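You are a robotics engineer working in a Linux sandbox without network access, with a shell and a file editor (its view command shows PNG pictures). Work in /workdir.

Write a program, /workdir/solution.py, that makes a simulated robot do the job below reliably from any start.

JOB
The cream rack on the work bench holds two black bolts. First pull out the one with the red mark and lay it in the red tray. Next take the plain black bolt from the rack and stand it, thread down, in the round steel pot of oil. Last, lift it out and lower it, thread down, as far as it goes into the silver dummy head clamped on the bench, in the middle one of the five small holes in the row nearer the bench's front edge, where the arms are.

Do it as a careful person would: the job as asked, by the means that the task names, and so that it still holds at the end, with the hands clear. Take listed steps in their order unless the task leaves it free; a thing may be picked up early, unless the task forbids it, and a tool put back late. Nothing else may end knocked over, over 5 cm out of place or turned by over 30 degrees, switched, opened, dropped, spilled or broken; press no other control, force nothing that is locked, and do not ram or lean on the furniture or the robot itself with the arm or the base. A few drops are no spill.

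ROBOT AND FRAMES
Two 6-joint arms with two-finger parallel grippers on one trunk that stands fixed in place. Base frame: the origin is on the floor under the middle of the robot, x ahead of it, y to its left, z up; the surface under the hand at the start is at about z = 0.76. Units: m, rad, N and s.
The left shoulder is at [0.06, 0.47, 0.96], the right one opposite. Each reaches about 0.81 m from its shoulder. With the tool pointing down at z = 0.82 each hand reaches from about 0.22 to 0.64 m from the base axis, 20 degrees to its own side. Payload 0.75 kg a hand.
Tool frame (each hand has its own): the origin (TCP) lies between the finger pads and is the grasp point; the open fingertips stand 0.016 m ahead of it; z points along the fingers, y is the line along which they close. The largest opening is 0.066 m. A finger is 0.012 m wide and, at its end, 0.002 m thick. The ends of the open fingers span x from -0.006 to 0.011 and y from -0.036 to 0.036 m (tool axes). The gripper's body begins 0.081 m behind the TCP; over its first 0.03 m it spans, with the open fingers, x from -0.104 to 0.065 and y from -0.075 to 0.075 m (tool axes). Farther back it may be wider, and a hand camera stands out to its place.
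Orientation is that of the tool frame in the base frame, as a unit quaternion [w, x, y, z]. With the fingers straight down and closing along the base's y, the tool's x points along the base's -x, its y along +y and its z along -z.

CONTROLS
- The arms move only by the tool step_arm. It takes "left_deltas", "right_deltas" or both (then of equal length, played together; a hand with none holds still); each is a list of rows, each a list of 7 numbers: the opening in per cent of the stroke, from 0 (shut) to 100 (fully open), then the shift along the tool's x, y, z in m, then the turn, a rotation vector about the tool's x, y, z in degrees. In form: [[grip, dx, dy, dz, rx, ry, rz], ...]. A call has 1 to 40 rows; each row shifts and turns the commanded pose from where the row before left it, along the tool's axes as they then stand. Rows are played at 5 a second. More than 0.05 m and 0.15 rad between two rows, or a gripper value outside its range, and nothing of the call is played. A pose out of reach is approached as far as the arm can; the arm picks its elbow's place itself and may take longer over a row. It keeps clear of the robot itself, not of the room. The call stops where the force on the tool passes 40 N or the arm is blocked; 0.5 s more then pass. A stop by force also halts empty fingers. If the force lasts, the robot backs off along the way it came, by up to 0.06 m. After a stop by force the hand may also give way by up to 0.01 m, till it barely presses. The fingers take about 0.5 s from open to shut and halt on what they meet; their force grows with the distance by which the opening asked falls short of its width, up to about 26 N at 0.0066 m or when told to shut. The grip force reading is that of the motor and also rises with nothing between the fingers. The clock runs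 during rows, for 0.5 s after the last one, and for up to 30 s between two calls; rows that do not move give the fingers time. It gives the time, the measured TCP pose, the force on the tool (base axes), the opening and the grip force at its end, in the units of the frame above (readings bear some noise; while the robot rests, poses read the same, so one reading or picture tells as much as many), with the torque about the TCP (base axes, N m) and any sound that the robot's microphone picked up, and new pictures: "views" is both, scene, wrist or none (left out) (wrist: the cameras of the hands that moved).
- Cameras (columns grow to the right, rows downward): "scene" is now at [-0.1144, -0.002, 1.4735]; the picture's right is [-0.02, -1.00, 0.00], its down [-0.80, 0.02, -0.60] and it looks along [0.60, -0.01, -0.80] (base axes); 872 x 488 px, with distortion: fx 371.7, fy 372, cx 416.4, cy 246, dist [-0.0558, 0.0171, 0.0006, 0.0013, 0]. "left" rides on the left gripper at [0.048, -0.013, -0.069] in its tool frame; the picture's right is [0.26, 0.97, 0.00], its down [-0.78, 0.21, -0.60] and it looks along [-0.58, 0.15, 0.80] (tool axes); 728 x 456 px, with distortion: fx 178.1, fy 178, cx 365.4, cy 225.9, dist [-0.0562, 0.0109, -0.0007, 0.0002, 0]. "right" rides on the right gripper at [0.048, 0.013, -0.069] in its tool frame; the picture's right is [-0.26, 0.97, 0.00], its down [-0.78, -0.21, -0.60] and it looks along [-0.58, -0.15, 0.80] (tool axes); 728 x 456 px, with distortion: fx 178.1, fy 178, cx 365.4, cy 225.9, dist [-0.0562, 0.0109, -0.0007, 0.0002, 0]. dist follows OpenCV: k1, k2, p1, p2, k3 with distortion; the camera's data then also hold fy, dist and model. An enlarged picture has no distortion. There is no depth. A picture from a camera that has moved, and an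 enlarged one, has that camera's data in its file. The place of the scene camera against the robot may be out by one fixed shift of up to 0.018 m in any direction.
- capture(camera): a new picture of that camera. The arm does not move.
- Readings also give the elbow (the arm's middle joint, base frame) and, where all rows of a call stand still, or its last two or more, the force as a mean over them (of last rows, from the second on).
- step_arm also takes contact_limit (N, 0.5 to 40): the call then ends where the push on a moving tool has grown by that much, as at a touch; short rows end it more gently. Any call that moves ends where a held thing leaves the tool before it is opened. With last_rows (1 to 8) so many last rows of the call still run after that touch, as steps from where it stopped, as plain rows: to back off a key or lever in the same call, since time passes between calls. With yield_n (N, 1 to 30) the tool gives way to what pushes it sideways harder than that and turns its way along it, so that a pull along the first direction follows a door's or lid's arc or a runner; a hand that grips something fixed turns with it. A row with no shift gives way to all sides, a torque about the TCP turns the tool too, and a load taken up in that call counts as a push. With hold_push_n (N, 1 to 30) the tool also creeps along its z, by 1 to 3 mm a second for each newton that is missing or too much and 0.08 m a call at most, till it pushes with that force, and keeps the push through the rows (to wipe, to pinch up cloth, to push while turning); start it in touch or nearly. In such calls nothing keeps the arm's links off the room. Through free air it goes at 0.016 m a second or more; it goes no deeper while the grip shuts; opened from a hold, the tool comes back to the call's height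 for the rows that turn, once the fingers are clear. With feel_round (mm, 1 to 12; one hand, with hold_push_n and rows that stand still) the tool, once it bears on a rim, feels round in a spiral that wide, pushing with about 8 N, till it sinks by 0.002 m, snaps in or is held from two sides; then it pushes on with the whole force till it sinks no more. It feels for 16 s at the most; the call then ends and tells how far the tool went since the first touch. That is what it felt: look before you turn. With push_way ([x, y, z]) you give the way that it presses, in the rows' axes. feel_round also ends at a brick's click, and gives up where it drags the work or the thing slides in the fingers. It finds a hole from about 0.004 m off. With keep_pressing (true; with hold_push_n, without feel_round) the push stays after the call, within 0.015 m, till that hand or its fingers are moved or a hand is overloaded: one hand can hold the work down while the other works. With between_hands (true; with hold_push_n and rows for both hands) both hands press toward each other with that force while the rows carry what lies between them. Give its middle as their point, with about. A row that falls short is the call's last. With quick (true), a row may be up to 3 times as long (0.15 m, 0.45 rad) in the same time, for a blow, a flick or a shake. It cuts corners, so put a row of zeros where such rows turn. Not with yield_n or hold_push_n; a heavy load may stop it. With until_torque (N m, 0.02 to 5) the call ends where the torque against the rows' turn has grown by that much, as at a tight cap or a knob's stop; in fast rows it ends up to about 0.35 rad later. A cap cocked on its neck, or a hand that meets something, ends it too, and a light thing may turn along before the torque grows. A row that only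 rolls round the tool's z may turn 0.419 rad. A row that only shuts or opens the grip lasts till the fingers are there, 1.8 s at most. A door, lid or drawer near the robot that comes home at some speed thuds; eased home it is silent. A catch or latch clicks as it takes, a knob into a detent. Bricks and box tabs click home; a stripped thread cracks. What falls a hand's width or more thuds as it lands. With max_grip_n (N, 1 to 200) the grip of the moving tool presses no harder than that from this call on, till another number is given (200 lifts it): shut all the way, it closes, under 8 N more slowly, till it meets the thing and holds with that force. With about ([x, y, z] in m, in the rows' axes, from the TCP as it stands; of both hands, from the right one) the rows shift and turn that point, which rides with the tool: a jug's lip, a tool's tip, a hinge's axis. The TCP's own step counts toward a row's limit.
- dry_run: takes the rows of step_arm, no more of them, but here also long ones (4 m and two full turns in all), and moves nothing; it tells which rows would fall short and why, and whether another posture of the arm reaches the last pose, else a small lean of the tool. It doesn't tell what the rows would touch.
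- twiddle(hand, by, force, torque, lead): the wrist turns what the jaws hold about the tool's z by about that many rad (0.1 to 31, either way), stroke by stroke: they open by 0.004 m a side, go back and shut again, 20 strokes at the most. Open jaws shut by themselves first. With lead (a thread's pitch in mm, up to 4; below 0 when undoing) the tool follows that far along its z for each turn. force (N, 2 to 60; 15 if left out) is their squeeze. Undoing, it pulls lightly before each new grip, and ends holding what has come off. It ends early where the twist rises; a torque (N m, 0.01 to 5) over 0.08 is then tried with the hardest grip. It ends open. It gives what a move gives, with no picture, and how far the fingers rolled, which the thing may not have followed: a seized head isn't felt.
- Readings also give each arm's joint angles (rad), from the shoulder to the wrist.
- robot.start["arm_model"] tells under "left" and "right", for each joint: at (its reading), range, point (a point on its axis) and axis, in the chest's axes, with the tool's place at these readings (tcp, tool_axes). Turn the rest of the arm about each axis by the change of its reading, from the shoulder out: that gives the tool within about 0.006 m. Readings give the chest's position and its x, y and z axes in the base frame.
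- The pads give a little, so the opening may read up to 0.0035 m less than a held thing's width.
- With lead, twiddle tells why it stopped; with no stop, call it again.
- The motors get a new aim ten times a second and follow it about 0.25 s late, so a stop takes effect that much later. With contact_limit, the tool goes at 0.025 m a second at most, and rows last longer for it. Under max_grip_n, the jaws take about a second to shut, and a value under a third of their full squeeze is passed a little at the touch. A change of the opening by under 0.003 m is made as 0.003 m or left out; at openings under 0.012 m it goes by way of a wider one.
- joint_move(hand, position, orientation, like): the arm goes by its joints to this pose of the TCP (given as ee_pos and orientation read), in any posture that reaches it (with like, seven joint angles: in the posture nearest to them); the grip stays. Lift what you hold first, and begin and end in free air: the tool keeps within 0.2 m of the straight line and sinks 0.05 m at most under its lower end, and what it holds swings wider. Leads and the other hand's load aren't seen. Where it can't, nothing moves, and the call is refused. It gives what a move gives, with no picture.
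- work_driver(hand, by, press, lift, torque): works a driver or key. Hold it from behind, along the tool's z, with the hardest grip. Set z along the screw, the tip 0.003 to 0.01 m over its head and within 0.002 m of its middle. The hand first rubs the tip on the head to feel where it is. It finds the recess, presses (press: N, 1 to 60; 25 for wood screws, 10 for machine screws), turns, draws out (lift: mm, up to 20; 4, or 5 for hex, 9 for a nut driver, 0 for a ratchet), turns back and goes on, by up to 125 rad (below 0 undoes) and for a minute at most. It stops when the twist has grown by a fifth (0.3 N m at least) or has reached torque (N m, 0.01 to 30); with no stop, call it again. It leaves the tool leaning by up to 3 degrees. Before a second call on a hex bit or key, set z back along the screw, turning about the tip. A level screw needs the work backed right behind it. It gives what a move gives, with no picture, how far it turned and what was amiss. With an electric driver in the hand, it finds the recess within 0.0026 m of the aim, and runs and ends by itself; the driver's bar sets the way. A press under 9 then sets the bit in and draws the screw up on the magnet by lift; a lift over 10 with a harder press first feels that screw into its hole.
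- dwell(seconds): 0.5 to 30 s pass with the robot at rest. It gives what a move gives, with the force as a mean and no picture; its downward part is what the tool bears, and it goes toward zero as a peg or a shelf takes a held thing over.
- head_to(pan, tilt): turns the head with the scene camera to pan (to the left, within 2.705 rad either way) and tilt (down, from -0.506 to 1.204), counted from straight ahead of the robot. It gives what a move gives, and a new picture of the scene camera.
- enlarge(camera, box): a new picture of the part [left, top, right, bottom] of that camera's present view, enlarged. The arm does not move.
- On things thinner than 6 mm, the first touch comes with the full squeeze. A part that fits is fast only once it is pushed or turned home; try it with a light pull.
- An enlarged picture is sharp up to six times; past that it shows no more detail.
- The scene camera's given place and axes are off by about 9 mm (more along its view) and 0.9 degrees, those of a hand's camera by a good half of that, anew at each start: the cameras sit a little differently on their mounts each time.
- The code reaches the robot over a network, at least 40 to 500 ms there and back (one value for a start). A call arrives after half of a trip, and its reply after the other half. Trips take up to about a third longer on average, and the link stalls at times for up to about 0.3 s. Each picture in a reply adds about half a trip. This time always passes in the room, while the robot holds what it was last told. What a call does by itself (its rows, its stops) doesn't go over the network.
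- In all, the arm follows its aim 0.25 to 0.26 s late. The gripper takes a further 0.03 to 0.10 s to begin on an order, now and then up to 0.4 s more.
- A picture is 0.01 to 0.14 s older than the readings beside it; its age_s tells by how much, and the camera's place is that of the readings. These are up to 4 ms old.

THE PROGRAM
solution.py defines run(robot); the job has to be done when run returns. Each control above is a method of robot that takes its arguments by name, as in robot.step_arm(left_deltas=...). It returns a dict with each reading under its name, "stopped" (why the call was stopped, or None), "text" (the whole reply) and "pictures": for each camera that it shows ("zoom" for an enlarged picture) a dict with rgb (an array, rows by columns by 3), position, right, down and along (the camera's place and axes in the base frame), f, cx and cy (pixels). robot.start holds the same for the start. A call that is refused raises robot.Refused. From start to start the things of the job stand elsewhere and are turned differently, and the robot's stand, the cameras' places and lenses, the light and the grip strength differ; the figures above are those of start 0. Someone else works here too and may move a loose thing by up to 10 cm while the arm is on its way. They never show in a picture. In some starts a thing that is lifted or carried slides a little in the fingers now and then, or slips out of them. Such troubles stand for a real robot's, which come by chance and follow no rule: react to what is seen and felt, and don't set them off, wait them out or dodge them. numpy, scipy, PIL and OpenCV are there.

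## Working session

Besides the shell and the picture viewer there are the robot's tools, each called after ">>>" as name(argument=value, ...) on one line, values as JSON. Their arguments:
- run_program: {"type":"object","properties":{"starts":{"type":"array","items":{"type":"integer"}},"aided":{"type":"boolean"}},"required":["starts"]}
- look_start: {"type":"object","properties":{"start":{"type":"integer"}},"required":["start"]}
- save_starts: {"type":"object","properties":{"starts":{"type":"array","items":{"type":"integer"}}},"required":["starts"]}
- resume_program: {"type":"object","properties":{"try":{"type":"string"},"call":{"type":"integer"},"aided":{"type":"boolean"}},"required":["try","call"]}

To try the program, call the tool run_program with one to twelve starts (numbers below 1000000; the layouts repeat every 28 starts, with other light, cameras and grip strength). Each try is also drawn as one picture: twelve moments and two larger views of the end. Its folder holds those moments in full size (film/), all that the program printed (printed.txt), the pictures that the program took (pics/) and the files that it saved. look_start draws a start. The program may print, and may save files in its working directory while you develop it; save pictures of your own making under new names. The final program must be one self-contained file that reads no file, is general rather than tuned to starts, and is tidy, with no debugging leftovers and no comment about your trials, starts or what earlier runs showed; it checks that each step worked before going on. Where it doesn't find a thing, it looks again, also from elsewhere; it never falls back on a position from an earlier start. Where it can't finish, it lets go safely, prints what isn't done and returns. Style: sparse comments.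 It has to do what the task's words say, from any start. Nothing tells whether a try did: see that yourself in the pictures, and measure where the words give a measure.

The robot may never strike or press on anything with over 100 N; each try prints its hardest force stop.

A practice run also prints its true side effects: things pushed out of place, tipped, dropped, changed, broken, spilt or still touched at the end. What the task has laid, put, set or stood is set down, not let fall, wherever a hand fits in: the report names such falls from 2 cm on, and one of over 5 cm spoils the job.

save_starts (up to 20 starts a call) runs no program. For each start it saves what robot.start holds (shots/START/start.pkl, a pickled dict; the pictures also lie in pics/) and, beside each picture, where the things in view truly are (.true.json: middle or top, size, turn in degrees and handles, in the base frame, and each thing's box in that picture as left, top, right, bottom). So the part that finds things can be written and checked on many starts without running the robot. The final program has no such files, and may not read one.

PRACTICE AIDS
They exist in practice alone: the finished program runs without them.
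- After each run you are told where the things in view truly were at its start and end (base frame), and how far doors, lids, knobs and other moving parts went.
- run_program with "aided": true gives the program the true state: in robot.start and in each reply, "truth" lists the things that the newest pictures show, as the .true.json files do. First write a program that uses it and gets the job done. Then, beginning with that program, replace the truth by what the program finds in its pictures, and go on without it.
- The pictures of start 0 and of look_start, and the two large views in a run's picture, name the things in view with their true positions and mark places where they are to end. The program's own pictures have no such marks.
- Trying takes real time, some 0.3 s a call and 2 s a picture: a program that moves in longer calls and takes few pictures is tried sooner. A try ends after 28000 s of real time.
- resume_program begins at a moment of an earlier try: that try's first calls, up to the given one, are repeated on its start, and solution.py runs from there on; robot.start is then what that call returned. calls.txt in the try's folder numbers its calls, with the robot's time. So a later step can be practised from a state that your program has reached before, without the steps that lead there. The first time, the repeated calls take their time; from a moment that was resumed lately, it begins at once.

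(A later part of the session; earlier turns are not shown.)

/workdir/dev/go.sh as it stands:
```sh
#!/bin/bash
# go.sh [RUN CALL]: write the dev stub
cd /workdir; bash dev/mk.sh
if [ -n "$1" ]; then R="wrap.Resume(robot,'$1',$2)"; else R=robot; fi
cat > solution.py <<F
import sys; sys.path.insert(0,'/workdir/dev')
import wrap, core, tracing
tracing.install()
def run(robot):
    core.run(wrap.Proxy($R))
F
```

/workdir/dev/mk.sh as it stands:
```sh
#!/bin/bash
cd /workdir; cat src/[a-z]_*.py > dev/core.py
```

>>> run_program(starts=[101,204,307,410,513,616,719,822,925,1028,1131,1234])

```text
start 101: the program ran to its end; ended at 385 s after 197 calls; force stops 0; side effects: none; picture: runs/038_start101/film.png
truly, at the start (base frame, m): red-marked reject bolt middle [0.55, -0.312, 0.837], turned 48.0 degrees; reject tray top [0.31, 0.197, 0.764], turned -16.0 degrees; head bolt middle [0.5, -0.268, 0.837], turned -90.0 degrees; steel oil pot middle [0.307, -0.096, 0.79], turned -141.0 degrees; red parts tray middle [0.31, 0.197, 0.78], turned -16.0 degrees; black run-in button middle [0.515, -0.403, 0.836], slid to -0.0 (shut 0.0, open 0.004); green run-out button middle [0.515, -0.463, 0.836], slid to -0.0 (shut 0.0, open 0.004); probe tool zero button middle [0.518, 0.403, 1.016], slid to -0.0 (shut 0.0, open 0.004); dummy head on the bench middle [0.63, 0.033, 0.843], turned -90.0 degrees; bolt rack middle [0.6, -0.29, 0.79], turned -90.0 degrees; right seat foot middle [0.52, 0.391, 0.89], slid to -0.0 (shut 0.0, open 0.003); main switch middle [0.655, -0.433, 0.844], turned to 90.0 degrees (shut 0.0, open 90.0); fourth probe middle [0.52, 0.439, 0.845], slid to -0.0 (shut 0.0, open 0.014)
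truly, at the end (base frame, m): red-marked reject bolt middle [0.307, 0.203, 0.771], turned 77.0 degrees; reject tray top [0.31, 0.197, 0.764], turned -16.0 degrees; head bolt middle [0.582, 0.046, 0.843], turned -22.0 degrees; steel oil pot middle [0.307, -0.096, 0.79], turned -141.0 degrees; probe tool zero button middle [0.518, 0.403, 1.016], slid to -0.0 (shut 0.0, open 0.004); probe tool slide switch middle [0.518, 0.447, 1.016], slid to 0.0 (shut 0.0, open 0.012); multi-probe tool middle [0.531, 0.535, 0.973], turned -90.0 degrees; right seat foot middle [0.52, 0.391, 0.89], slid to -0.0 (shut 0.0, open 0.003); fourth probe middle [0.52, 0.439, 0.845], slid to -0.0 (shut 0.0, open 0.014); black run-in button middle [0.515, -0.403, 0.836], slid to -0.0 (shut 0.0, open 0.004); green run-out button middle [0.515, -0.463, 0.836], slid to -0.0 (shut 0.0, open 0.004); third probe middle [0.52, 0.535, 0.845], slid to -0.0 (shut 0.0, open 0.014); red parts tray middle [0.31, 0.197, 0.78], turned -16.0 degrees; second probe middle [0.52, 0.631, 0.845], slid to -0.0 (shut 0.0, open 0.014); main switch middle [0.655, -0.433, 0.844], turned to 90.0 degrees (shut 0.0, open 90.0)
truly, parts that move: black run-in button slides from 0 (shut) to 4 (open) mm: -0 at the start, -0 to -0 on the way, -0 at the end; green run-out button slides from 0 (shut) to 4 (open) mm: -0 at the start, -0 to -0 on the way, -0 at the end; probe tool zero button slides from 0 (shut) to 4 (open) mm: -0 at the start, -0 to -0 on the way, -0 at the end; right seat foot slides from 0 (shut) to 3 (open) mm: -0 at the start, -0 to -0 on the way, -0 at the end; main switch turns from 0 (shut) to 90 (open) degrees: 90 at the start, 90 to 90 on the way, 90 at the end; fourth probe slides from 0 (shut) to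 14 (open) mm: -0 at the start, -0 to -0 on the way, -0 at the end; third probe slides from 0 (shut) to 14 (open) mm: -0 at the start, -0 to -0 on the way, -0 at the end; second probe slides from 0 (shut) to 14 (open) mm: -0 at the start, -0 to -0 on the way, -0 at the end
Done

start 204: the program ran to its end; ended at 410 s after 196 calls; force stops 0; side effects: none; picture: runs/038_start204/film.png
truly, at the start (base frame, m): red-marked reject bolt middle [0.55, -0.312, 0.837], turned 48.0 degrees; reject tray top [0.292, 0.096, 0.764], turned -51.0 degrees; head bolt middle [0.5, -0.268, 0.837], turned -90.0 degrees; steel oil pot middle [0.301, -0.235, 0.79], turned -142.0 degrees; red parts tray middle [0.292, 0.096, 0.78], turned -51.0 degrees; black run-in button middle [0.515, -0.403, 0.836], slid to -0.0 (shut 0.0, open 0.004); green run-out button middle [0.515, -0.463, 0.836], slid to -0.0 (shut 0.0, open 0.004); bolt rack middle [0.6, -0.29, 0.79], turned -90.0 degrees; dummy head on the bench middle [0.63, 0.033, 0.843], turned -90.0 degrees; main switch middle [0.655, -0.433, 0.844], turned to 90.0 degrees (shut 0.0, open 90.0); probe tool zero button middle [0.518, 0.403, 1.016], slid to -0.0 (shut 0.0, open 0.004)
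truly, at the end (base frame, m): red-marked reject bolt middle [0.289, 0.098, 0.771], turned -134.0 degrees; reject tray top [0.292, 0.096, 0.764], turned -51.0 degrees; head bolt middle [0.25, -0.43, 0.767], turned 100.0 degrees; steel oil pot middle [0.301, -0.235, 0.79], turned -142.0 degrees; probe tool zero button middle [0.518, 0.403, 1.016], slid to -0.0 (shut 0.0, open 0.004); probe tool slide switch middle [0.518, 0.447, 1.016], slid to 0.0 (shut 0.0, open 0.012); multi-probe tool middle [0.531, 0.535, 0.973], turned -90.0 degrees; right seat foot middle [0.52, 0.391, 0.89], slid to -0.0 (shut 0.0, open 0.003); fourth probe middle [0.52, 0.439, 0.845], slid to -0.0 (shut 0.0, open 0.014); black run-in button middle [0.515, -0.403, 0.836], slid to -0.0 (shut 0.0, open 0.004); green run-out button middle [0.515, -0.463, 0.836], slid to -0.0 (shut 0.0, open 0.004); fifth probe middle [0.52, 0.343, 0.845], slid to -0.0 (shut 0.0, open 0.014); third probe middle [0.52, 0.535, 0.845], slid to -0.0 (shut 0.0, open 0.014); second probe middle [0.52, 0.631, 0.845], slid to -0.0 (shut 0.0, open 0.014); main switch middle [0.655, -0.433, 0.844], turned to 90.0 degrees (shut 0.0, open 90.0)
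truly, parts that move: black run-in button slides from 0 (shut) to 4 (open) mm: -0 at the start, -0 to -0 on the way, -0 at the end; green run-out button slides from 0 (shut) to 4 (open) mm: -0 at the start, -0 to -0 on the way, -0 at the end; main switch turns from 0 (shut) to 90 (open) degrees: 90 at the start, 90 to 90 on the way, 90 at the end; probe tool zero button slides from 0 (shut) to 4 (open) mm: -0 at the start, -0 to -0 on the way, -0 at the end; probe tool slide switch slides from 0 (shut) to 12 (open) mm: 0 at the start, 0 to 0 on the way, 0 at the end; right seat foot slides from 0 (shut) to 3 (open) mm: -0 at the start, -0 to -0 on the way, -0 at the end; fourth probe slides from 0 (shut) to 14 (open) mm: -0 at the start, -0 to -0 on the way, -0 at the end; fifth probe slides from 0 (shut) to 14 (open) mm: -0 at the start, -0 to -0 on the way, -0 at the end
Trouble: there is no place to lay the plain bolt aside
Trouble: there is no place to lay the plain bolt aside
Trouble: there is no place to lay the plain bolt aside
Trouble: there is no place to lay the plain bolt aside
Trouble: there is no place to lay the plain bolt aside
Trouble: there is no place to lay the plain bolt aside
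Trouble: there is no place to lay the plain bolt aside
Trouble: there is no place to lay the plain bolt aside
Trouble: there is no place to lay the plain bolt aside
Trouble: there is no place to lay the plain bolt aside
Not done: lowering the plain bolt into the dummy head; seeing the red-marked bolt still in the tray; seeing the plain bolt still in the dummy head

start 307: the program ran to its end; ended at 375 s after 193 calls; force stops 0; side effects: none; picture: runs/038_start307/film.png
truly, at the start (base frame, m): red-marked reject bolt middle [0.55, -0.212, 0.837], turned 48.0 degrees; reject tray top [0.39, 0.096, 0.764], turned -2.0 degrees; head bolt middle [0.5, -0.168, 0.837], turned -90.0 degrees; steel oil pot middle [0.291, -0.056, 0.79], turned -56.0 degrees; black run-in button middle [0.515, -0.303, 0.836], slid to -0.0 (shut 0.0, open 0.004); red parts tray middle [0.39, 0.096, 0.78], turned -2.0 degrees; green run-out button middle [0.515, -0.363, 0.836], slid to -0.0 (shut 0.0, open 0.004); bolt rack middle [0.6, -0.19, 0.79], turned -90.0 degrees; main switch middle [0.655, -0.333, 0.844], turned to 90.0 degrees (shut 0.0, open 90.0); dummy head on the bench middle [0.63, 0.133, 0.843], turned -90.0 degrees; red emergency stop button middle [0.75, -0.333, 0.857], slid to 0.0 (shut 0.0, open 0.008); right seat foot middle [0.52, 0.491, 0.89], slid to -0.0 (shut 0.0, open 0.003)
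truly, at the end (base frame, m): red-marked reject bolt middle [0.399, 0.098, 0.771], turned 91.0 degrees; reject tray top [0.39, 0.096, 0.764], turned -1.0 degrees; head bolt middle [0.582, 0.145, 0.843], turned -10.0 degrees; steel oil pot middle [0.291, -0.056, 0.79], turned -56.0 degrees; probe tool zero button middle [0.518, 0.503, 1.016], slid to -0.0 (shut 0.0, open 0.004); probe tool slide switch middle [0.518, 0.547, 1.016], slid to 0.0 (shut 0.0, open 0.012); right seat foot middle [0.52, 0.491, 0.89], slid to -0.0 (shut 0.0, open 0.003); fifth probe middle [0.52, 0.443, 0.845], slid to -0.0 (shut 0.0, open 0.014); multi-probe tool middle [0.531, 0.635, 0.973], turned -90.0 degrees; green run-out button middle [0.515, -0.363, 0.836], slid to -0.0 (shut 0.0, open 0.004); fourth probe middle [0.52, 0.539, 0.845], slid to -0.0 (shut 0.0, open 0.014); black run-in button middle [0.515, -0.303, 0.836], slid to -0.0 (shut 0.0, open 0.004); third probe middle [0.52, 0.635, 0.845], slid to -0.0 (shut 0.0, open 0.014)
truly, parts that move: black run-in button slides from 0 (shut) to 4 (open) mm: -0 at the start, -0 to -0 on the way, -0 at the end; green run-out button slides from 0 (shut) to 4 (open) mm: -0 at the start, -0 to -0 on the way, -0 at the end; main switch turns from 0 (shut) to 90 (open) degrees: 90 at the start, 90 to 90 on the way, 90 at the end; red emergency stop button slides from 0 (shut) to 8 (open) mm: 0 at the start, 0 to 0 on the way, 0 at the end; right seat foot slides from 0 (shut) to 3 (open) mm: -0 at the start, -0 to -0 on the way, -0 at the end; fourth probe slides from 0 (shut) to 14 (open) mm: -0 at the start, -0 to -0 on the way, -0 at the end; third probe slides from 0 (shut) to 14 (open) mm: -0 at the start, -0 to -0 on the way, -0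 at the end; probe tool zero button slides from 0 (shut) to 4 (open) mm: -0 at the start, -0 to -0 on the way, -0 at the end
Done

start 410: the program ran to its end; ended at 419 s after 190 calls; force stops 0; side effects: none; picture: runs/038_start410/film.png
truly, at the start (base frame, m): red-marked reject bolt middle [0.55, -0.262, 0.837], turned 48.0 degrees; reject tray top [0.367, 0.067, 0.764], turned -71.0 degrees; head bolt middle [0.5, -0.218, 0.837], turned -90.0 degrees; steel oil pot middle [0.353, -0.182, 0.79], turned -35.0 degrees; red parts tray middle [0.367, 0.067, 0.78], turned -71.0 degrees; black run-in button middle [0.515, -0.352, 0.836], slid to -0.0 (shut 0.0, open 0.004); green run-out button middle [0.515, -0.412, 0.836], slid to -0.0 (shut 0.0, open 0.004); dummy head on the bench middle [0.63, 0.083, 0.843], turned -90.0 degrees; probe tool zero button middle [0.518, 0.453, 1.016], slid to -0.0 (shut 0.0, open 0.004); bolt rack middle [0.6, -0.24, 0.79], turned -90.0 degrees
truly, at the end (base frame, m): red-marked reject bolt middle [0.366, 0.07, 0.771], turned -154.0 degrees; reject tray top [0.367, 0.067, 0.764], turned -71.0 degrees; head bolt middle [0.583, 0.095, 0.843], turned -56.0 degrees; steel oil pot middle [0.353, -0.182, 0.79], turned -34.0 degrees; probe tool zero button middle [0.518, 0.453, 1.016], slid to -0.0 (shut 0.0, open 0.004); probe tool slide switch middle [0.518, 0.497, 1.016], slid to 0.0 (shut 0.0, open 0.012); right seat foot middle [0.52, 0.441, 0.89], slid to -0.0 (shut 0.0, open 0.003); multi-probe tool middle [0.531, 0.585, 0.973], turned -90.0 degrees; fifth probe middle [0.52, 0.393, 0.845], slid to -0.0 (shut 0.0, open 0.014); green run-out button middle [0.515, -0.412, 0.836], slid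 to -0.0 (shut 0.0, open 0.004); fourth probe middle [0.52, 0.489, 0.845], slid to -0.0 (shut 0.0, open 0.014); black run-in button middle [0.515, -0.352, 0.836], slid to -0.0 (shut 0.0, open 0.004); third probe middle [0.52, 0.585, 0.845], slid to -0.0 (shut 0.0, open 0.014); second probe middle [0.52, 0.681, 0.845], slid to -0.0 (shut 0.0, open 0.014)
truly, parts that move: black run-in button slides from 0 (shut) to 4 (open) mm: -0 at the start, -0 to -0 on the way, -0 at the end; green run-out button slides from 0 (shut) to 4 (open) mm: -0 at the start, -0 to -0 on the way, -0 at the end; probe tool zero button slides from 0 (shut) to 4 (open) mm: -0 at the start, -0 to -0 on the way, -0 at the end; main switch turns from 0 (shut) to 90 (open) degrees: 90 at the start, 90 to 90 on the way, 90 at the end; fourth probe slides from 0 (shut) to 14 (open) mm: -0 at the start, -0 to -0 on the way, -0 at the end; third probe slides from 0 (shut) to 14 (open) mm: -0 at the start, -0 to -0 on the way, -0 at the end; second probe slides from 0 (shut) to 14 (open) mm: -0 at the start, -0 to -0 on the way, -0 at the end; probe tool slide switch slides from 0 (shut) to 12 (open) mm: 0 at the start, 0 to 0 on the way, 0 at the end
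Done

start 513: the program ran to its end; ended at 488 s after 248 calls; force stops 1, the hardest at 67 N; side effects: none; picture: runs/038_start513/film.png
truly, at the start (base frame, m): red-marked reject bolt middle [0.55, -0.312, 0.837], turned 48.0 degrees; reject tray top [0.388, 0.132, 0.764], turned -47.0 degrees; head bolt middle [0.5, -0.268, 0.837], turned -90.0 degrees; steel oil pot middle [0.363, -0.21, 0.79], turned 71.0 degrees; red parts tray middle [0.388, 0.132, 0.78], turned -47.0 degrees; dummy head on the bench middle [0.63, 0.033, 0.843], turned -90.0 degrees; probe tool zero button middle [0.518, 0.403, 1.016], slid to -0.0 (shut 0.0, open 0.004); black run-in button middle [0.515, -0.403, 0.836], slid to -0.0 (shut 0.0, open 0.004); right seat foot middle [0.52, 0.391, 0.89], slid to -0.0 (shut 0.0, open 0.003); green run-out button middle [0.515, -0.463, 0.836], slid to -0.0 (shut 0.0, open 0.004); probe tool slide switch middle [0.518, 0.447, 1.016], slid to 0.0 (shut 0.0, open 0.012)
truly, at the end (base frame, m): red-marked reject bolt middle [0.389, 0.13, 0.771], turned -131.0 degrees; reject tray top [0.388, 0.132, 0.764], turned -47.0 degrees; head bolt middle [0.582, 0.045, 0.843], turned 167.0 degrees; steel oil pot middle [0.363, -0.21, 0.79], turned 71.0 degrees; probe tool zero button middle [0.518, 0.403, 1.016], slid to -0.0 (shut 0.0, open 0.004); probe tool slide switch middle [0.518, 0.447, 1.016], slid to 0.0 (shut 0.0, open 0.012); multi-probe tool middle [0.531, 0.535, 0.973], turned -90.0 degrees; right seat foot middle [0.52, 0.391, 0.89], slid to -0.0 (shut 0.0, open 0.003); fourth probe middle [0.52, 0.439, 0.845], slid to -0.0 (shut 0.0, open 0.014); black run-in button middle [0.515, -0.403, 0.836],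 slid to -0.0 (shut 0.0, open 0.004); green run-out button middle [0.515, -0.463, 0.836], slid to -0.0 (shut 0.0, open 0.004); third probe middle [0.52, 0.535, 0.845], slid to -0.0 (shut 0.0, open 0.014); second probe middle [0.52, 0.631, 0.845], slid to -0.0 (shut 0.0, open 0.014); main switch middle [0.655, -0.433, 0.844], turned to 90.0 degrees (shut 0.0, open 90.0); red parts tray middle [0.388, 0.132, 0.78], turned -47.0 degrees
truly, parts that move: probe tool zero button slides from 0 (shut) to 4 (open) mm: -0 at the start, -0 to -0 on the way, -0 at the end; black run-in button slides from 0 (shut) to 4 (open) mm: -0 at the start, -0 to -0 on the way, -0 at the end; right seat foot slides from 0 (shut) to 3 (open) mm: -0 at the start, -0 to -0 on the way, -0 at the end; green run-out button slides from 0 (shut) to 4 (open) mm: -0 at the start, -0 to -0 on the way, -0 at the end; probe tool slide switch slides from 0 (shut) to 12 (open) mm: 0 at the start, 0 to 0 on the way, 0 at the end; main switch turns from 0 (shut) to 90 (open) degrees: 90 at the start, 90 to 90 on the way, 90 at the end; fourth probe slides from 0 (shut) to 14 (open) mm: -0 at the start, -0 to -0 on the way, -0 at the end; third probe slides from 0 (shut) to 14 (open) mm: -0 at the start, -0 to -0 on the way, -0 at the end
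Trouble: the right hand did not close on the shank of the plain bolt
Done

start 616: the program ran to its end; ended at 403 s after 186 calls; force stops 0; side effects: none; picture: runs/038_start616/film.png
truly, at the start (base frame, m): red-marked reject bolt middle [0.55, -0.312, 0.837], turned 48.0 degrees; reject tray top [0.302, 0.04, 0.764], turned -42.0 degrees; head bolt middle [0.5, -0.268, 0.837], turned -90.0 degrees; steel oil pot middle [0.335, -0.163, 0.79], turned -160.0 degrees; red parts tray middle [0.302, 0.04, 0.78], turned -42.0 degrees; black run-in button middle [0.515, -0.403, 0.836], slid to -0.0 (shut 0.0, open 0.004); green run-out button middle [0.515, -0.463, 0.836], slid to -0.0 (shut 0.0, open 0.004); dummy head on the bench middle [0.63, 0.033, 0.843], turned -90.0 degrees; bolt rack middle [0.6, -0.29, 0.79], turned -90.0 degrees
truly, at the end (base frame, m): red-marked reject bolt middle [0.299, 0.038, 0.771], turned -124.0 degrees; reject tray top [0.302, 0.04, 0.764], turned -42.0 degrees; head bolt middle [0.583, 0.045, 0.843], turned -51.0 degrees; steel oil pot middle [0.335, -0.163, 0.79], turned -160.0 degrees; probe tool zero button middle [0.518, 0.403, 1.016], slid to -0.0 (shut 0.0, open 0.004); probe tool slide switch middle [0.518, 0.447, 1.016], slid to 0.0 (shut 0.0, open 0.012); multi-probe tool middle [0.531, 0.535, 0.973], turned -90.0 degrees; fourth probe middle [0.52, 0.439, 0.845], slid to -0.0 (shut 0.0, open 0.014); black run-in button middle [0.515, -0.403, 0.836], slid to -0.0 (shut 0.0, open 0.004); green run-out button middle [0.515, -0.463, 0.836], slid to -0.0 (shut 0.0, open 0.004); third probe middle [0.52, 0.535, 0.845], slid to -0.0 (shut 0.0, open 0.014); second probe middle [0.52,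 0.631, 0.845], slid to -0.0 (shut 0.0, open 0.014); main switch middle [0.655, -0.433, 0.844], turned to 90.0 degrees (shut 0.0, open 90.0)
truly, parts that move: black run-in button slides from 0 (shut) to 4 (open) mm: -0 at the start, -0 to -0 on the way, -0 at the end; green run-out button slides from 0 (shut) to 4 (open) mm: -0 at the start, -0 to -0 on the way, -0 at the end; main switch turns from 0 (shut) to 90 (open) degrees: 90 at the start, 90 to 90 on the way, 90 at the end; probe tool zero button slides from 0 (shut) to 4 (open) mm: -0 at the start, -0 to -0 on the way, -0 at the end; probe tool slide switch slides from 0 (shut) to 12 (open) mm: 0 at the start, 0 to 0 on the way, 0 at the end; fourth probe slides from 0 (shut) to 14 (open) mm: -0 at the start, -0 to -0 on the way, -0 at the end; second probe slides from 0 (shut) to 14 (open) mm: -0 at the start, -0 to -0 on the way, -0 at the end; third probe slides from 0 (shut) to 14 (open) mm: -0 at the start, -0 to -0 on the way, -0 at the end
Done

start 719: the program ran to its end; ended at 448 s after 198 calls; force stops 0; side effects: none; picture: runs/038_start719/film.png
truly, at the start (base frame, m): red-marked reject bolt middle [0.55, -0.312, 0.837], turned 48.0 degrees; reject tray top [0.415, 0.12, 0.764], turned 106.0 degrees; head bolt middle [0.5, -0.268, 0.837], turned -90.0 degrees; steel oil pot middle [0.297, -0.182, 0.79], turned -23.0 degrees; red parts tray middle [0.415, 0.12, 0.78], turned 106.0 degrees; black run-in button middle [0.515, -0.403, 0.836], slid to -0.0 (shut 0.0, open 0.004); dummy head on the bench middle [0.63, 0.033, 0.843], turned -90.0 degrees; green run-out button middle [0.515, -0.463, 0.836], slid to -0.0 (shut 0.0, open 0.004); bolt rack middle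 [0.6, -0.29, 0.79], turned -90.0 degrees
truly, at the end (base frame, m): red-marked reject bolt middle [0.414, 0.122, 0.771], turned 8.0 degrees; reject tray top [0.415, 0.12, 0.764], turned 106.0 degrees; head bolt middle [0.582, 0.046, 0.843], turned -48.0 degrees; steel oil pot middle [0.297, -0.182, 0.79], turned -23.0 degrees; probe tool zero button middle [0.518, 0.403, 1.016], slid to -0.0 (shut 0.0, open 0.004); probe tool slide switch middle [0.518, 0.447, 1.016], slid to 0.0 (shut 0.0, open 0.012); multi-probe tool middle [0.531, 0.535, 0.973], turned -90.0 degrees; fourth probe middle [0.52, 0.439, 0.845], slid to -0.0 (shut 0.0, open 0.014); black run-in button middle [0.515, -0.403, 0.836], slid to -0.0 (shut 0.0, open 0.004); green run-out button middle [0.515, -0.463, 0.836], slid to -0.0 (shut 0.0, open 0.004); third probe middle [0.52, 0.535, 0.845], slid to -0.0 (shut 0.0, open 0.014); second probe middle [0.52, 0.631, 0.845], slid to -0.0 (shut 0.0, open 0.014); main switch middle [0.655, -0.433, 0.844], turned to 90.0 degrees (shut 0.0, open 90.0)
truly, parts that move: black run-in button slides from 0 (shut) to 4 (open) mm: -0 at the start, -0 to -0 on the way, -0 at the end; green run-out button slides from 0 (shut) to 4 (open) mm: -0 at the start, -0 to -0 on the way, -0 at the end; main switch turns from 0 (shut) to 90 (open) degrees: 90 at the start, 90 to 90 on the way, 90 at the end; probe tool zero button slides from 0 (shut) to 4 (open) mm: -0 at the start, -0 to -0 on the way, -0 at the end; probe tool slide switch slides from 0 (shut) to 12 (open) mm: 0 at the start, 0 to 0 on the way, 0 at the end; fourth probe slides from 0 (shut) to 14 (open) mm: -0 at the start, -0 to -0 on the way, -0 at the end; third probe slides from 0 (shut)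 to 14 (open) mm: -0 at the start, -0 to -0 on the way, -0 at the end; second probe slides from 0 (shut) to 14 (open) mm: -0 at the start, -0 to -0 on the way, -0 at the end
Done

start 822: the program ran to its end; ended at 581 s after 270 calls; force stops 1, the hardest at 61 N; side effects: none; picture: runs/038_start822/film.png
truly, at the start (base frame, m): red-marked reject bolt middle [0.55, -0.312, 0.837], turned 48.0 degrees; reject tray top [0.327, 0.067, 0.764], turned -105.0 degrees; head bolt middle [0.5, -0.268, 0.837], turned -90.0 degrees; steel oil pot middle [0.42, -0.184, 0.79], turned 8.0 degrees; red parts tray middle [0.327, 0.067, 0.78], turned -105.0 degrees; dummy head on the bench middle [0.63, 0.033, 0.843], turned -90.0 degrees; black run-in button middle [0.515, -0.403, 0.836], slid to -0.0 (shut 0.0, open 0.004); green run-out button middle [0.515, -0.463, 0.836], slid to -0.0 (shut 0.0, open 0.004); probe tool zero button middle [0.518, 0.403, 1.016], slid to -0.0 (shut 0.0, open 0.004)
truly, at the end (base frame, m): red-marked reject bolt middle [0.322, 0.068, 0.771], turned -9.0 degrees; reject tray top [0.327, 0.067, 0.764], turned -105.0 degrees; head bolt middle [0.582, 0.045, 0.843], turned -165.0 degrees; steel oil pot middle [0.42, -0.184, 0.79], turned 8.0 degrees; probe tool zero button middle [0.518, 0.403, 1.016], slid to -0.0 (shut 0.0, open 0.004); probe tool slide switch middle [0.518, 0.447, 1.016], slid to 0.0 (shut 0.0, open 0.012); multi-probe tool middle [0.531, 0.535, 0.973], turned -90.0 degrees; right seat foot middle [0.52, 0.391, 0.89], slid to -0.0 (shut 0.0, open 0.003); fourth probe middle [0.52, 0.439, 0.845], slid to -0.0 (shut 0.0, open 0.014); black run-in button middle [0.515, -0.403, 0.836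], slid to -0.0 (shut 0.0, open 0.004); green run-out button middle [0.515, -0.463, 0.836], slid to -0.0 (shut 0.0, open 0.004); third probe middle [0.52, 0.535, 0.845], slid to -0.0 (shut 0.0, open 0.014); second probe middle [0.52, 0.631, 0.845], slid to -0.0 (shut 0.0, open 0.014); left seat foot middle [0.52, 0.679, 0.89], slid to -0.0 (shut 0.0, open 0.003); main switch middle [0.655, -0.433, 0.844], turned to 90.0 degrees (shut 0.0, open 90.0)
truly, parts that move: black run-in button slides from 0 (shut) to 4 (open) mm: -0 at the start, -0 to -0 on the way, -0 at the end; green run-out button slides from 0 (shut) to 4 (open) mm: -0 at the start, -0 to -0 on the way, -0 at the end; probe tool zero button slides from 0 (shut) to 4 (open) mm: -0 at the start, -0 to -0 on the way, -0 at the end; main switch turns from 0 (shut) to 90 (open) degrees: 90 at the start, 90 to 90 on the way, 90 at the end; probe tool slide switch slides from 0 (shut) to 12 (open) mm: 0 at the start, 0 to 0 on the way, 0 at the end; fourth probe slides from 0 (shut) to 14 (open) mm: -0 at the start, -0 to -0 on the way, -0 at the end; third probe slides from 0 (shut) to 14 (open) mm: -0 at the start, -0 to -0 on the way, -0 at the end; second probe slides from 0 (shut) to 14 (open) mm: -0 at the start, -0 to -0 on the way, -0 at the end
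Trouble: the right hand did not close on the shank of the plain bolt
Done

start 925: the program ran to its end; ended at 467 s after 215 calls; force stops 0; side effects: none; picture: runs/038_start925/film.png
truly, at the start (base frame, m): red-marked reject bolt middle [0.55, -0.312, 0.837], turned 48.0 degrees; reject tray top [0.374, -0.024, 0.764], turned 118.0 degrees; head bolt middle [0.5, -0.268, 0.837], turned -90.0 degrees; steel oil pot middle [0.358, -0.262, 0.79], turned 61.0 degrees; black run-in button middle [0.515, -0.403, 0.836], slid to -0.0 (shut 0.0, open 0.004); red parts tray middle [0.374, -0.024, 0.78], turned 118.0 degrees; green run-out button middle [0.515, -0.463, 0.836], slid to -0.0 (shut 0.0, open 0.004); bolt rack middle [0.6, -0.29, 0.79], turned -90.0 degrees; main switch middle [0.655, -0.433, 0.844], turned to 90.0 degrees (shut 0.0, open 90.0); dummy head on the bench middle [0.63, 0.033, 0.843], turned -90.0 degrees
truly, at the end (base frame, m): red-marked reject bolt middle [0.366, -0.026, 0.771], turned 25.0 degrees; reject tray top [0.374, -0.024, 0.764], turned 118.0 degrees; head bolt middle [0.582, 0.046, 0.843], turned -88.0 degrees; steel oil pot middle [0.358, -0.262, 0.79], turned 61.0 degrees; probe tool zero button middle [0.518, 0.403, 1.016], slid to -0.0 (shut 0.0, open 0.004); probe tool slide switch middle [0.518, 0.447, 1.016], slid to 0.0 (shut 0.0, open 0.012); multi-probe tool middle [0.531, 0.535, 0.973], turned -90.0 degrees; right seat foot middle [0.52, 0.391, 0.89], slid to -0.0 (shut 0.0, open 0.003); black run-in button middle [0.515, -0.403, 0.836], slid to -0.0 (shut 0.0, open 0.004); fourth probe middle [0.52, 0.439, 0.845], slid to -0.0 (shut 0.0, open 0.014); green run-out button middle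 [0.515, -0.463, 0.836], slid to -0.0 (shut 0.0, open 0.004); third probe middle [0.52, 0.535, 0.845], slid to -0.0 (shut 0.0, open 0.014); second probe middle [0.52, 0.631, 0.845], slid to -0.0 (shut 0.0, open 0.014); main switch middle [0.655, -0.433, 0.844], turned to 90.0 degrees (shut 0.0, open 90.0)
truly, parts that move: black run-in button slides from 0 (shut) to 4 (open) mm: -0 at the start, -0 to -0 on the way, -0 at the end; green run-out button slides from 0 (shut) to 4 (open) mm: -0 at the start, -0 to -0 on the way, -0 at the end; main switch turns from 0 (shut) to 90 (open) degrees: 90 at the start, 90 to 90 on the way, 90 at the end; right seat foot slides from 0 (shut) to 3 (open) mm: -0 at the start, -0 to -0 on the way, -0 at the end; fourth probe slides from 0 (shut) to 14 (open) mm: -0 at the start, -0 to -0 on the way, -0 at the end; third probe slides from 0 (shut) to 14 (open) mm: -0 at the start, -0 to -0 on the way, -0 at the end; second probe slides from 0 (shut) to 14 (open) mm: -0 at the start, -0 to -0 on the way, -0 at the end; probe tool zero button slides from 0 (shut) to 4 (open) mm: -0 at the start, -0 to -0 on the way, -0 at the end
Done

start 1028: the program ran to its end; ended at 366 s after 184 calls; force stops 0; side effects: none; picture: runs/038_start1028/film.png
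truly, at the start (base frame, m): red-marked reject bolt middle [0.55, -0.262, 0.837], turned 48.0 degrees; reject tray top [0.305, 0.054, 0.764], turned -65.0 degrees; head bolt middle [0.5, -0.218, 0.837], turned -90.0 degrees; steel oil pot middle [0.377, -0.156, 0.79], turned -46.0 degrees; red parts tray middle [0.305, 0.054, 0.78], turned -65.0 degrees; black run-in button middle [0.515, -0.353, 0.836], slid to -0.0 (shut 0.0, open 0.004); dummy head on the bench middle [0.63, 0.083, 0.843], turned -90.0 degrees; green run-out button middle [0.515, -0.413, 0.836], slid to -0.0 (shut 0.0, open 0.004); bolt rack middle [0.6, -0.24, 0.79], turned -90.0 degrees; main switch middle [0.655, -0.383, 0.844], turned to 90.0 degrees (shut 0.0, open 90.0); probe tool zero button middle [0.518, 0.453, 1.016], slid to -0.0 (shut 0.0, open 0.004); right seat foot middle [0.52, 0.441, 0.89], slid to -0.0 (shut 0.0, open 0.003)
truly, at the end (base frame, m): red-marked reject bolt middle [0.303, 0.056, 0.771], turned -148.0 degrees; reject tray top [0.305, 0.054, 0.764], turned -65.0 degrees; head bolt middle [0.583, 0.095, 0.843], turned -57.0 degrees; steel oil pot middle [0.377, -0.156, 0.79], turned -46.0 degrees; probe tool zero button middle [0.518, 0.453, 1.016], slid to -0.0 (shut 0.0, open 0.004); probe tool slide switch middle [0.518, 0.497, 1.016], slid to 0.0 (shut 0.0, open 0.012); right seat foot middle [0.52, 0.441, 0.89], slid to -0.0 (shut 0.0, open 0.003); multi-probe tool middle [0.531, 0.585, 0.973], turned -90.0 degrees; fifth probe middle [0.52, 0.393, 0.845], slid to -0.0 (shut 0.0, open 0.014); green run-out button middle [0.515, -0.413, 0.836], slid to -0.0 (shut 0.0, open 0.004); fourth probe middle [0.52, 0.489, 0.845], slid to -0.0 (shut 0.0, open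 0.014); black run-in button middle [0.515, -0.353, 0.836], slid to -0.0 (shut 0.0, open 0.004); third probe middle [0.52, 0.585, 0.845], slid to -0.0 (shut 0.0, open 0.014); second probe middle [0.52, 0.681, 0.845], slid to -0.0 (shut 0.0, open 0.014); main switch middle [0.655, -0.383, 0.844], turned to 90.0 degrees (shut 0.0, open 90.0)
truly, parts that move: black run-in button slides from 0 (shut) to 4 (open) mm: -0 at the start, -0 to -0 on the way, -0 at the end; green run-out button slides from 0 (shut) to 4 (open) mm: -0 at the start, -0 to -0 on the way, -0 at the end; main switch turns from 0 (shut) to 90 (open) degrees: 90 at the start, 90 to 90 on the way, 90 at the end; probe tool zero button slides from 0 (shut) to 4 (open) mm: -0 at the start, -0 to -0 on the way, -0 at the end; right seat foot slides from 0 (shut) to 3 (open) mm: -0 at the start, -0 to -0 on the way, -0 at the end; probe tool slide switch slides from 0 (shut) to 12 (open) mm: 0 at the start, 0 to 0 on the way, 0 at the end; fourth probe slides from 0 (shut) to 14 (open) mm: -0 at the start, -0 to -0 on the way, -0 at the end; third probe slides from 0 (shut) to 14 (open) mm: -0 at the start, -0 to -0 on the way, -0 at the end
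Done

start 1131: the program ran to its end; ended at 567 s after 270 calls; force stops 1, the hardest at 46 N; side effects: none; picture: runs/038_start1131/film.png
truly, at the start (base frame, m): red-marked reject bolt middle [0.55, -0.262, 0.837], turned 48.0 degrees; reject tray top [0.354, 0.09, 0.764], turned -68.0 degrees; head bolt middle [0.5, -0.218, 0.837], turned -90.0 degrees; steel oil pot middle [0.364, -0.1, 0.79], turned 158.0 degrees; black run-in button middle [0.515, -0.353, 0.836], slid to -0.0 (shut 0.0, open 0.004); green run-out button middle [0.515, -0.413, 0.836], slid to -0.0 (shut 0.0, open 0.004); red parts tray middle [0.354, 0.09, 0.78], turned -68.0 degrees; bolt rack middle [0.6, -0.24, 0.79], turned -90.0 degrees; main switch middle [0.655, -0.383, 0.844], turned to 90.0 degrees (shut 0.0, open 90.0); dummy head on the bench middle [0.63, 0.083, 0.843], turned -90.0 degrees; red emergency stop button middle [0.75, -0.383, 0.857], slid to 0.0 (shut 0.0, open 0.008)
truly, at the end (base frame, m): red-marked reject bolt middle [0.352, 0.09, 0.771], turned -151.0 degrees; reject tray top [0.354, 0.09, 0.764], turned -68.0 degrees; head bolt middle [0.583, 0.095, 0.843], turned -146.0 degrees; steel oil pot middle [0.366, -0.1, 0.79], turned 157.0 degrees; probe tool zero button middle [0.518, 0.453, 1.016], slid to -0.0 (shut 0.0, open 0.004); probe tool slide switch middle [0.518, 0.497, 1.016], slid to 0.0 (shut 0.0, open 0.012); right seat foot middle [0.52, 0.441, 0.89], slid to -0.0 (shut 0.0, open 0.003); multi-probe tool middle [0.531, 0.585, 0.973], turned -90.0 degrees; green run-out button middle [0.515, -0.413, 0.836], slid to -0.0 (shut 0.0, open 0.004); fourth probe middle [0.52, 0.489, 0.845], slid to -0.0 (shut 0.0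, open 0.014); black run-in button middle [0.515, -0.353, 0.836], slid to -0.0 (shut 0.0, open 0.004); third probe middle [0.52, 0.585, 0.845], slid to -0.0 (shut 0.0, open 0.014); second probe middle [0.52, 0.681, 0.845], slid to -0.0 (shut 0.0, open 0.014); main switch middle [0.655, -0.383, 0.844], turned to 90.0 degrees (shut 0.0, open 90.0)
truly, parts that move: black run-in button slides from 0 (shut) to 4 (open) mm: -0 at the start, -0 to -0 on the way, -0 at the end; green run-out button slides from 0 (shut) to 4 (open) mm: -0 at the start, -0 to -0 on the way, -0 at the end; main switch turns from 0 (shut) to 90 (open) degrees: 90 at the start, 90 to 90 on the way, 90 at the end; red emergency stop button slides from 0 (shut) to 8 (open) mm: 0 at the start, 0 to 0 on the way, 0 at the end; right seat foot slides from 0 (shut) to 3 (open) mm: -0 at the start, -0 to -0 on the way, -0 at the end; fourth probe slides from 0 (shut) to 14 (open) mm: -0 at the start, -0 to -0 on the way, -0 at the end; third probe slides from 0 (shut) to 14 (open) mm: -0 at the start, -0 to -0 on the way, -0 at the end; second probe slides from 0 (shut) to 14 (open) mm: -0 at the start, -0 to -0 on the way, -0 at the end
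Trouble: the plain bolt slipped out of the left hand
Trouble: the right hand did not close on the shank of the plain bolt
Done

start 1234: the program ran to its end; ended at 375 s after 192 calls; force stops 0; side effects: none; picture: runs/038_start1234/film.png
truly, at the start (base frame, m): red-marked reject bolt middle [0.55, -0.262, 0.837], turned 48.0 degrees; reject tray top [0.375, 0.022, 0.764], turned 158.0 degrees; head bolt middle [0.5, -0.218, 0.837], turned -90.0 degrees; steel oil pot middle [0.343, -0.192, 0.79], turned 7.0 degrees; red parts tray middle [0.375, 0.022, 0.78], turned 158.0 degrees; black run-in button middle [0.515, -0.353, 0.836], slid to -0.0 (shut 0.0, open 0.004); dummy head on the bench middle [0.63, 0.083, 0.843], turned -90.0 degrees; green run-out button middle [0.515, -0.413, 0.836], slid to -0.0 (shut 0.0, open 0.004)
truly, at the end (base frame, m): red-marked reject bolt middle [0.376, 0.021, 0.771], turned 94.0 degrees; reject tray top [0.375, 0.022, 0.764], turned 158.0 degrees; head bolt middle [0.582, 0.095, 0.843], turned -69.0 degrees; steel oil pot middle [0.343, -0.192, 0.79], turned 7.0 degrees; probe tool zero button middle [0.518, 0.453, 1.016], slid to -0.0 (shut 0.0, open 0.004); probe tool slide switch middle [0.518, 0.497, 1.016], slid to 0.0 (shut 0.0, open 0.012); right seat foot middle [0.52, 0.441, 0.89], slid to -0.0 (shut 0.0, open 0.003); multi-probe tool middle [0.531, 0.585, 0.973], turned -90.0 degrees; green run-out button middle [0.515, -0.413, 0.836], slid to -0.0 (shut 0.0, open 0.004); fifth probe middle [0.52, 0.393, 0.845], slid to -0.0 (shut 0.0, open 0.014); black run-in button middle [0.515, -0.353, 0.836], slid to -0.0 (shut 0.0, open 0.004); fourth probe middle [0.52, 0.489,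 0.845], slid to -0.0 (shut 0.0, open 0.014); third probe middle [0.52, 0.585, 0.845], slid to -0.0 (shut 0.0, open 0.014); second probe middle [0.52, 0.681, 0.845], slid to -0.0 (shut 0.0, open 0.014); main switch middle [0.655, -0.383, 0.844], turned to 90.0 degrees (shut 0.0, open 90.0)
truly, parts that move: black run-in button slides from 0 (shut) to 4 (open) mm: -0 at the start, -0 to -0 on the way, -0 at the end; green run-out button slides from 0 (shut) to 4 (open) mm: -0 at the start, -0 to -0 on the way, -0 at the end; main switch turns from 0 (shut) to 90 (open) degrees: 90 at the start, 90 to 90 on the way, 90 at the end; probe tool zero button slides from 0 (shut) to 4 (open) mm: -0 at the start, -0 to -0 on the way, -0 at the end; probe tool slide switch slides from 0 (shut) to 12 (open) mm: 0 at the start, 0 to 0 on the way, 0 at the end; right seat foot slides from 0 (shut) to 3 (open) mm: -0 at the start, -0 to -0 on the way, -0 at the end; fourth probe slides from 0 (shut) to 14 (open) mm: -0 at the start, -0 to -0 on the way, -0 at the end; third probe slides from 0 (shut) to 14 (open) mm: -0 at the start, -0 to -0 on the way, -0 at the end
Done
```

```bash
cd /workdir; cp solution.py tmp/fallback_038.py; ls runs/038_start513 runs/038_start513/film; ls runs/038_start513/pics | wc -l; grep -n -i -v 'step_arm$\|dwell$\|enlarge$\|capture$\|joint_move$\|head_to$' runs/038_start{513,822,1131}/calls.txt | head -20; cat dev/wrap.py; cat dev/mont.py
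```

```text
runs/038_start513:
calls.txt
film
film.png
pics
printed.txt
solution.py

runs/038_start513/film:
00_0s.png
01_18s.png
02_42s.png
03_68s.png
04_92s.png
05_114s.png
06_141s.png
07_190s.png
08_244s.png
09_310s.png
10_397s.png
11_488s.png
144
import sys, pickle, time, numpy as np
class Proxy:
    def __init__(s, robot):
        s._r=robot; s.start=robot.start; s.Refused=robot.Refused; s.n=0
        s.f=open('calls.pkl','wb'); pickle.dump(robot.start,s.f); s.last=robot.start
    def __getattr__(s,name):
        def call(**k):
            try: r=getattr(s._r,name)(**k)
            except s.Refused as e:
                pickle.dump((name,k,('refused',str(e))),s.f); s.f.flush(); log('REFUSED',name,e); raise
            s.n+=1; pickle.dump((name,k,r),s.f); s.f.flush(); s.last=r
            if r.get('stopped'): log('STOP #%d'%s.n,name,r['stopped'])
            return r
        return call
_log=None
def log(*a):
    global _log
    if _log is None: _log=open('log.txt','w',buffering=1)
    print(*a,file=_log)
np.set_printoptions(suppress=True,linewidth=200,precision=4)
def load(run):
    f=open(f'/workdir/runs/{run}/calls.pkl','rb'); out=[]
    try:
        while True: out.append(pickle.load(f))
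    except EOFError: pass
    return out[0],out[1:]
class Replay:
    class Refused(Exception): pass
    def __init__(s,run):
        s.start,s.calls=load(run); s.n=0
    def __getattr__(s,name):
        def call(**k):
            n,kk,r=s.calls[s.n]
            assert n==name,(s.n,n,name)
            if isinstance(r,tuple): s.calls.pop(s.n); raise s.Refused(r[1])
            s.n+=1; s.last=r
            return r
        return call

class Resume:
    """Replays the first n calls of a run, then goes on live."""
    def __init__(s,robot,run,n):
        s.rep=Replay(run); s.start=s.rep.start; s.Refused=s.rep.Refused=robot.Refused; s.robot=robot; s.upto=n
    def __getattr__(s,name):
        return getattr(s.rep if s.rep.n<s.upto else s.robot,name)
def deg(x): return (np.asarray(x)*180/np.pi).round(1)
def mm(x): return (np.asarray(x)*1000).round(1)

class Dropper(Proxy):
    """Dev only: opens the holding hand for a moment during a carry, as a slip would."""
    part=None
    def step_arm(s,**k):
        key=next(x for x in k if x.endswith('_deltas')); rows=k[key]
        if s.part is not None:
            i=max(0,min(int(s.part*len(rows)),len(rows)-4)); s.part=None
            k=dict(k); k[key]=[[45 if i<=n<i+3 else 0,*r[1:]] for n,r in enumerate(rows)]
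            log('DROP at call',s.n+1,key,i,len(rows))
        return Proxy.__getattr__(s,'step_arm')(**k)
import sys
sys.path.insert(0,'/workdir/dev')
from PIL import Image, ImageDraw
import wrap, numpy as np
def grid(ims,cols=2,out='/workdir/tmp/m.png',size=(728,456),labels=None):
    w,h=size; m=Image.new('RGB',(cols*w,-(-len(ims)//cols)*h))
    for i,im in enumerate(ims):
        im=Image.fromarray(im)
        if im.size[0]<800 and im.size[1]==456: im=im.rotate(180)
        im=im.resize(size,Image.LANCZOS)
        if labels: ImageDraw.Draw(im).text((4,4),str(labels[i]),fill=(255,255,0))
        m.paste(im,((i%cols)*w,(i//cols)*h))
    m.save(out)
def pic(calls,n): return list(calls[int(n)-1][2]['pictures'].values())[0]
if __name__=='__main__':
    s,calls=wrap.load(sys.argv[1]); calls=[c for c in calls if isinstance(c[2],dict)]
    ns=sys.argv[2:]
    grid([np.asarray(pic(calls,n)['rgb']) for n in ns],labels=ns,cols=2 if len(ns)<7 else 3,size=(728,456) if len(ns)<7 else (560,350))
```

View /workdir/runs/038_start513/film.png

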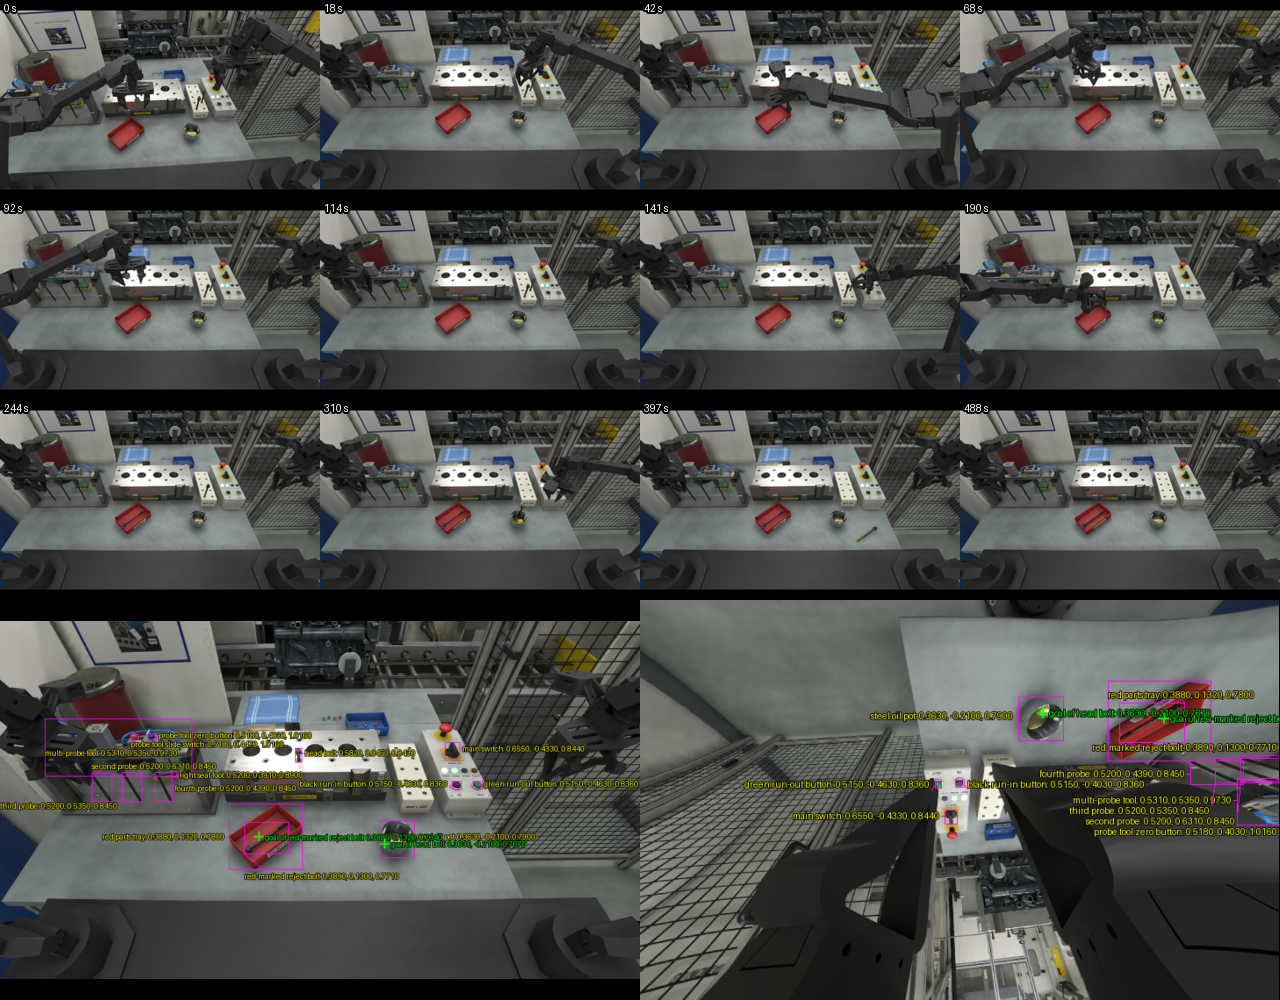

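```bash
cd /workdir; bash dev/go.sh; cat solution.py
```

```text
import sys; sys.path.insert(0,'/workdir/dev')
import wrap, core, tracing
tracing.install()
def run(robot):
    core.run(wrap.Proxy(robot))
```

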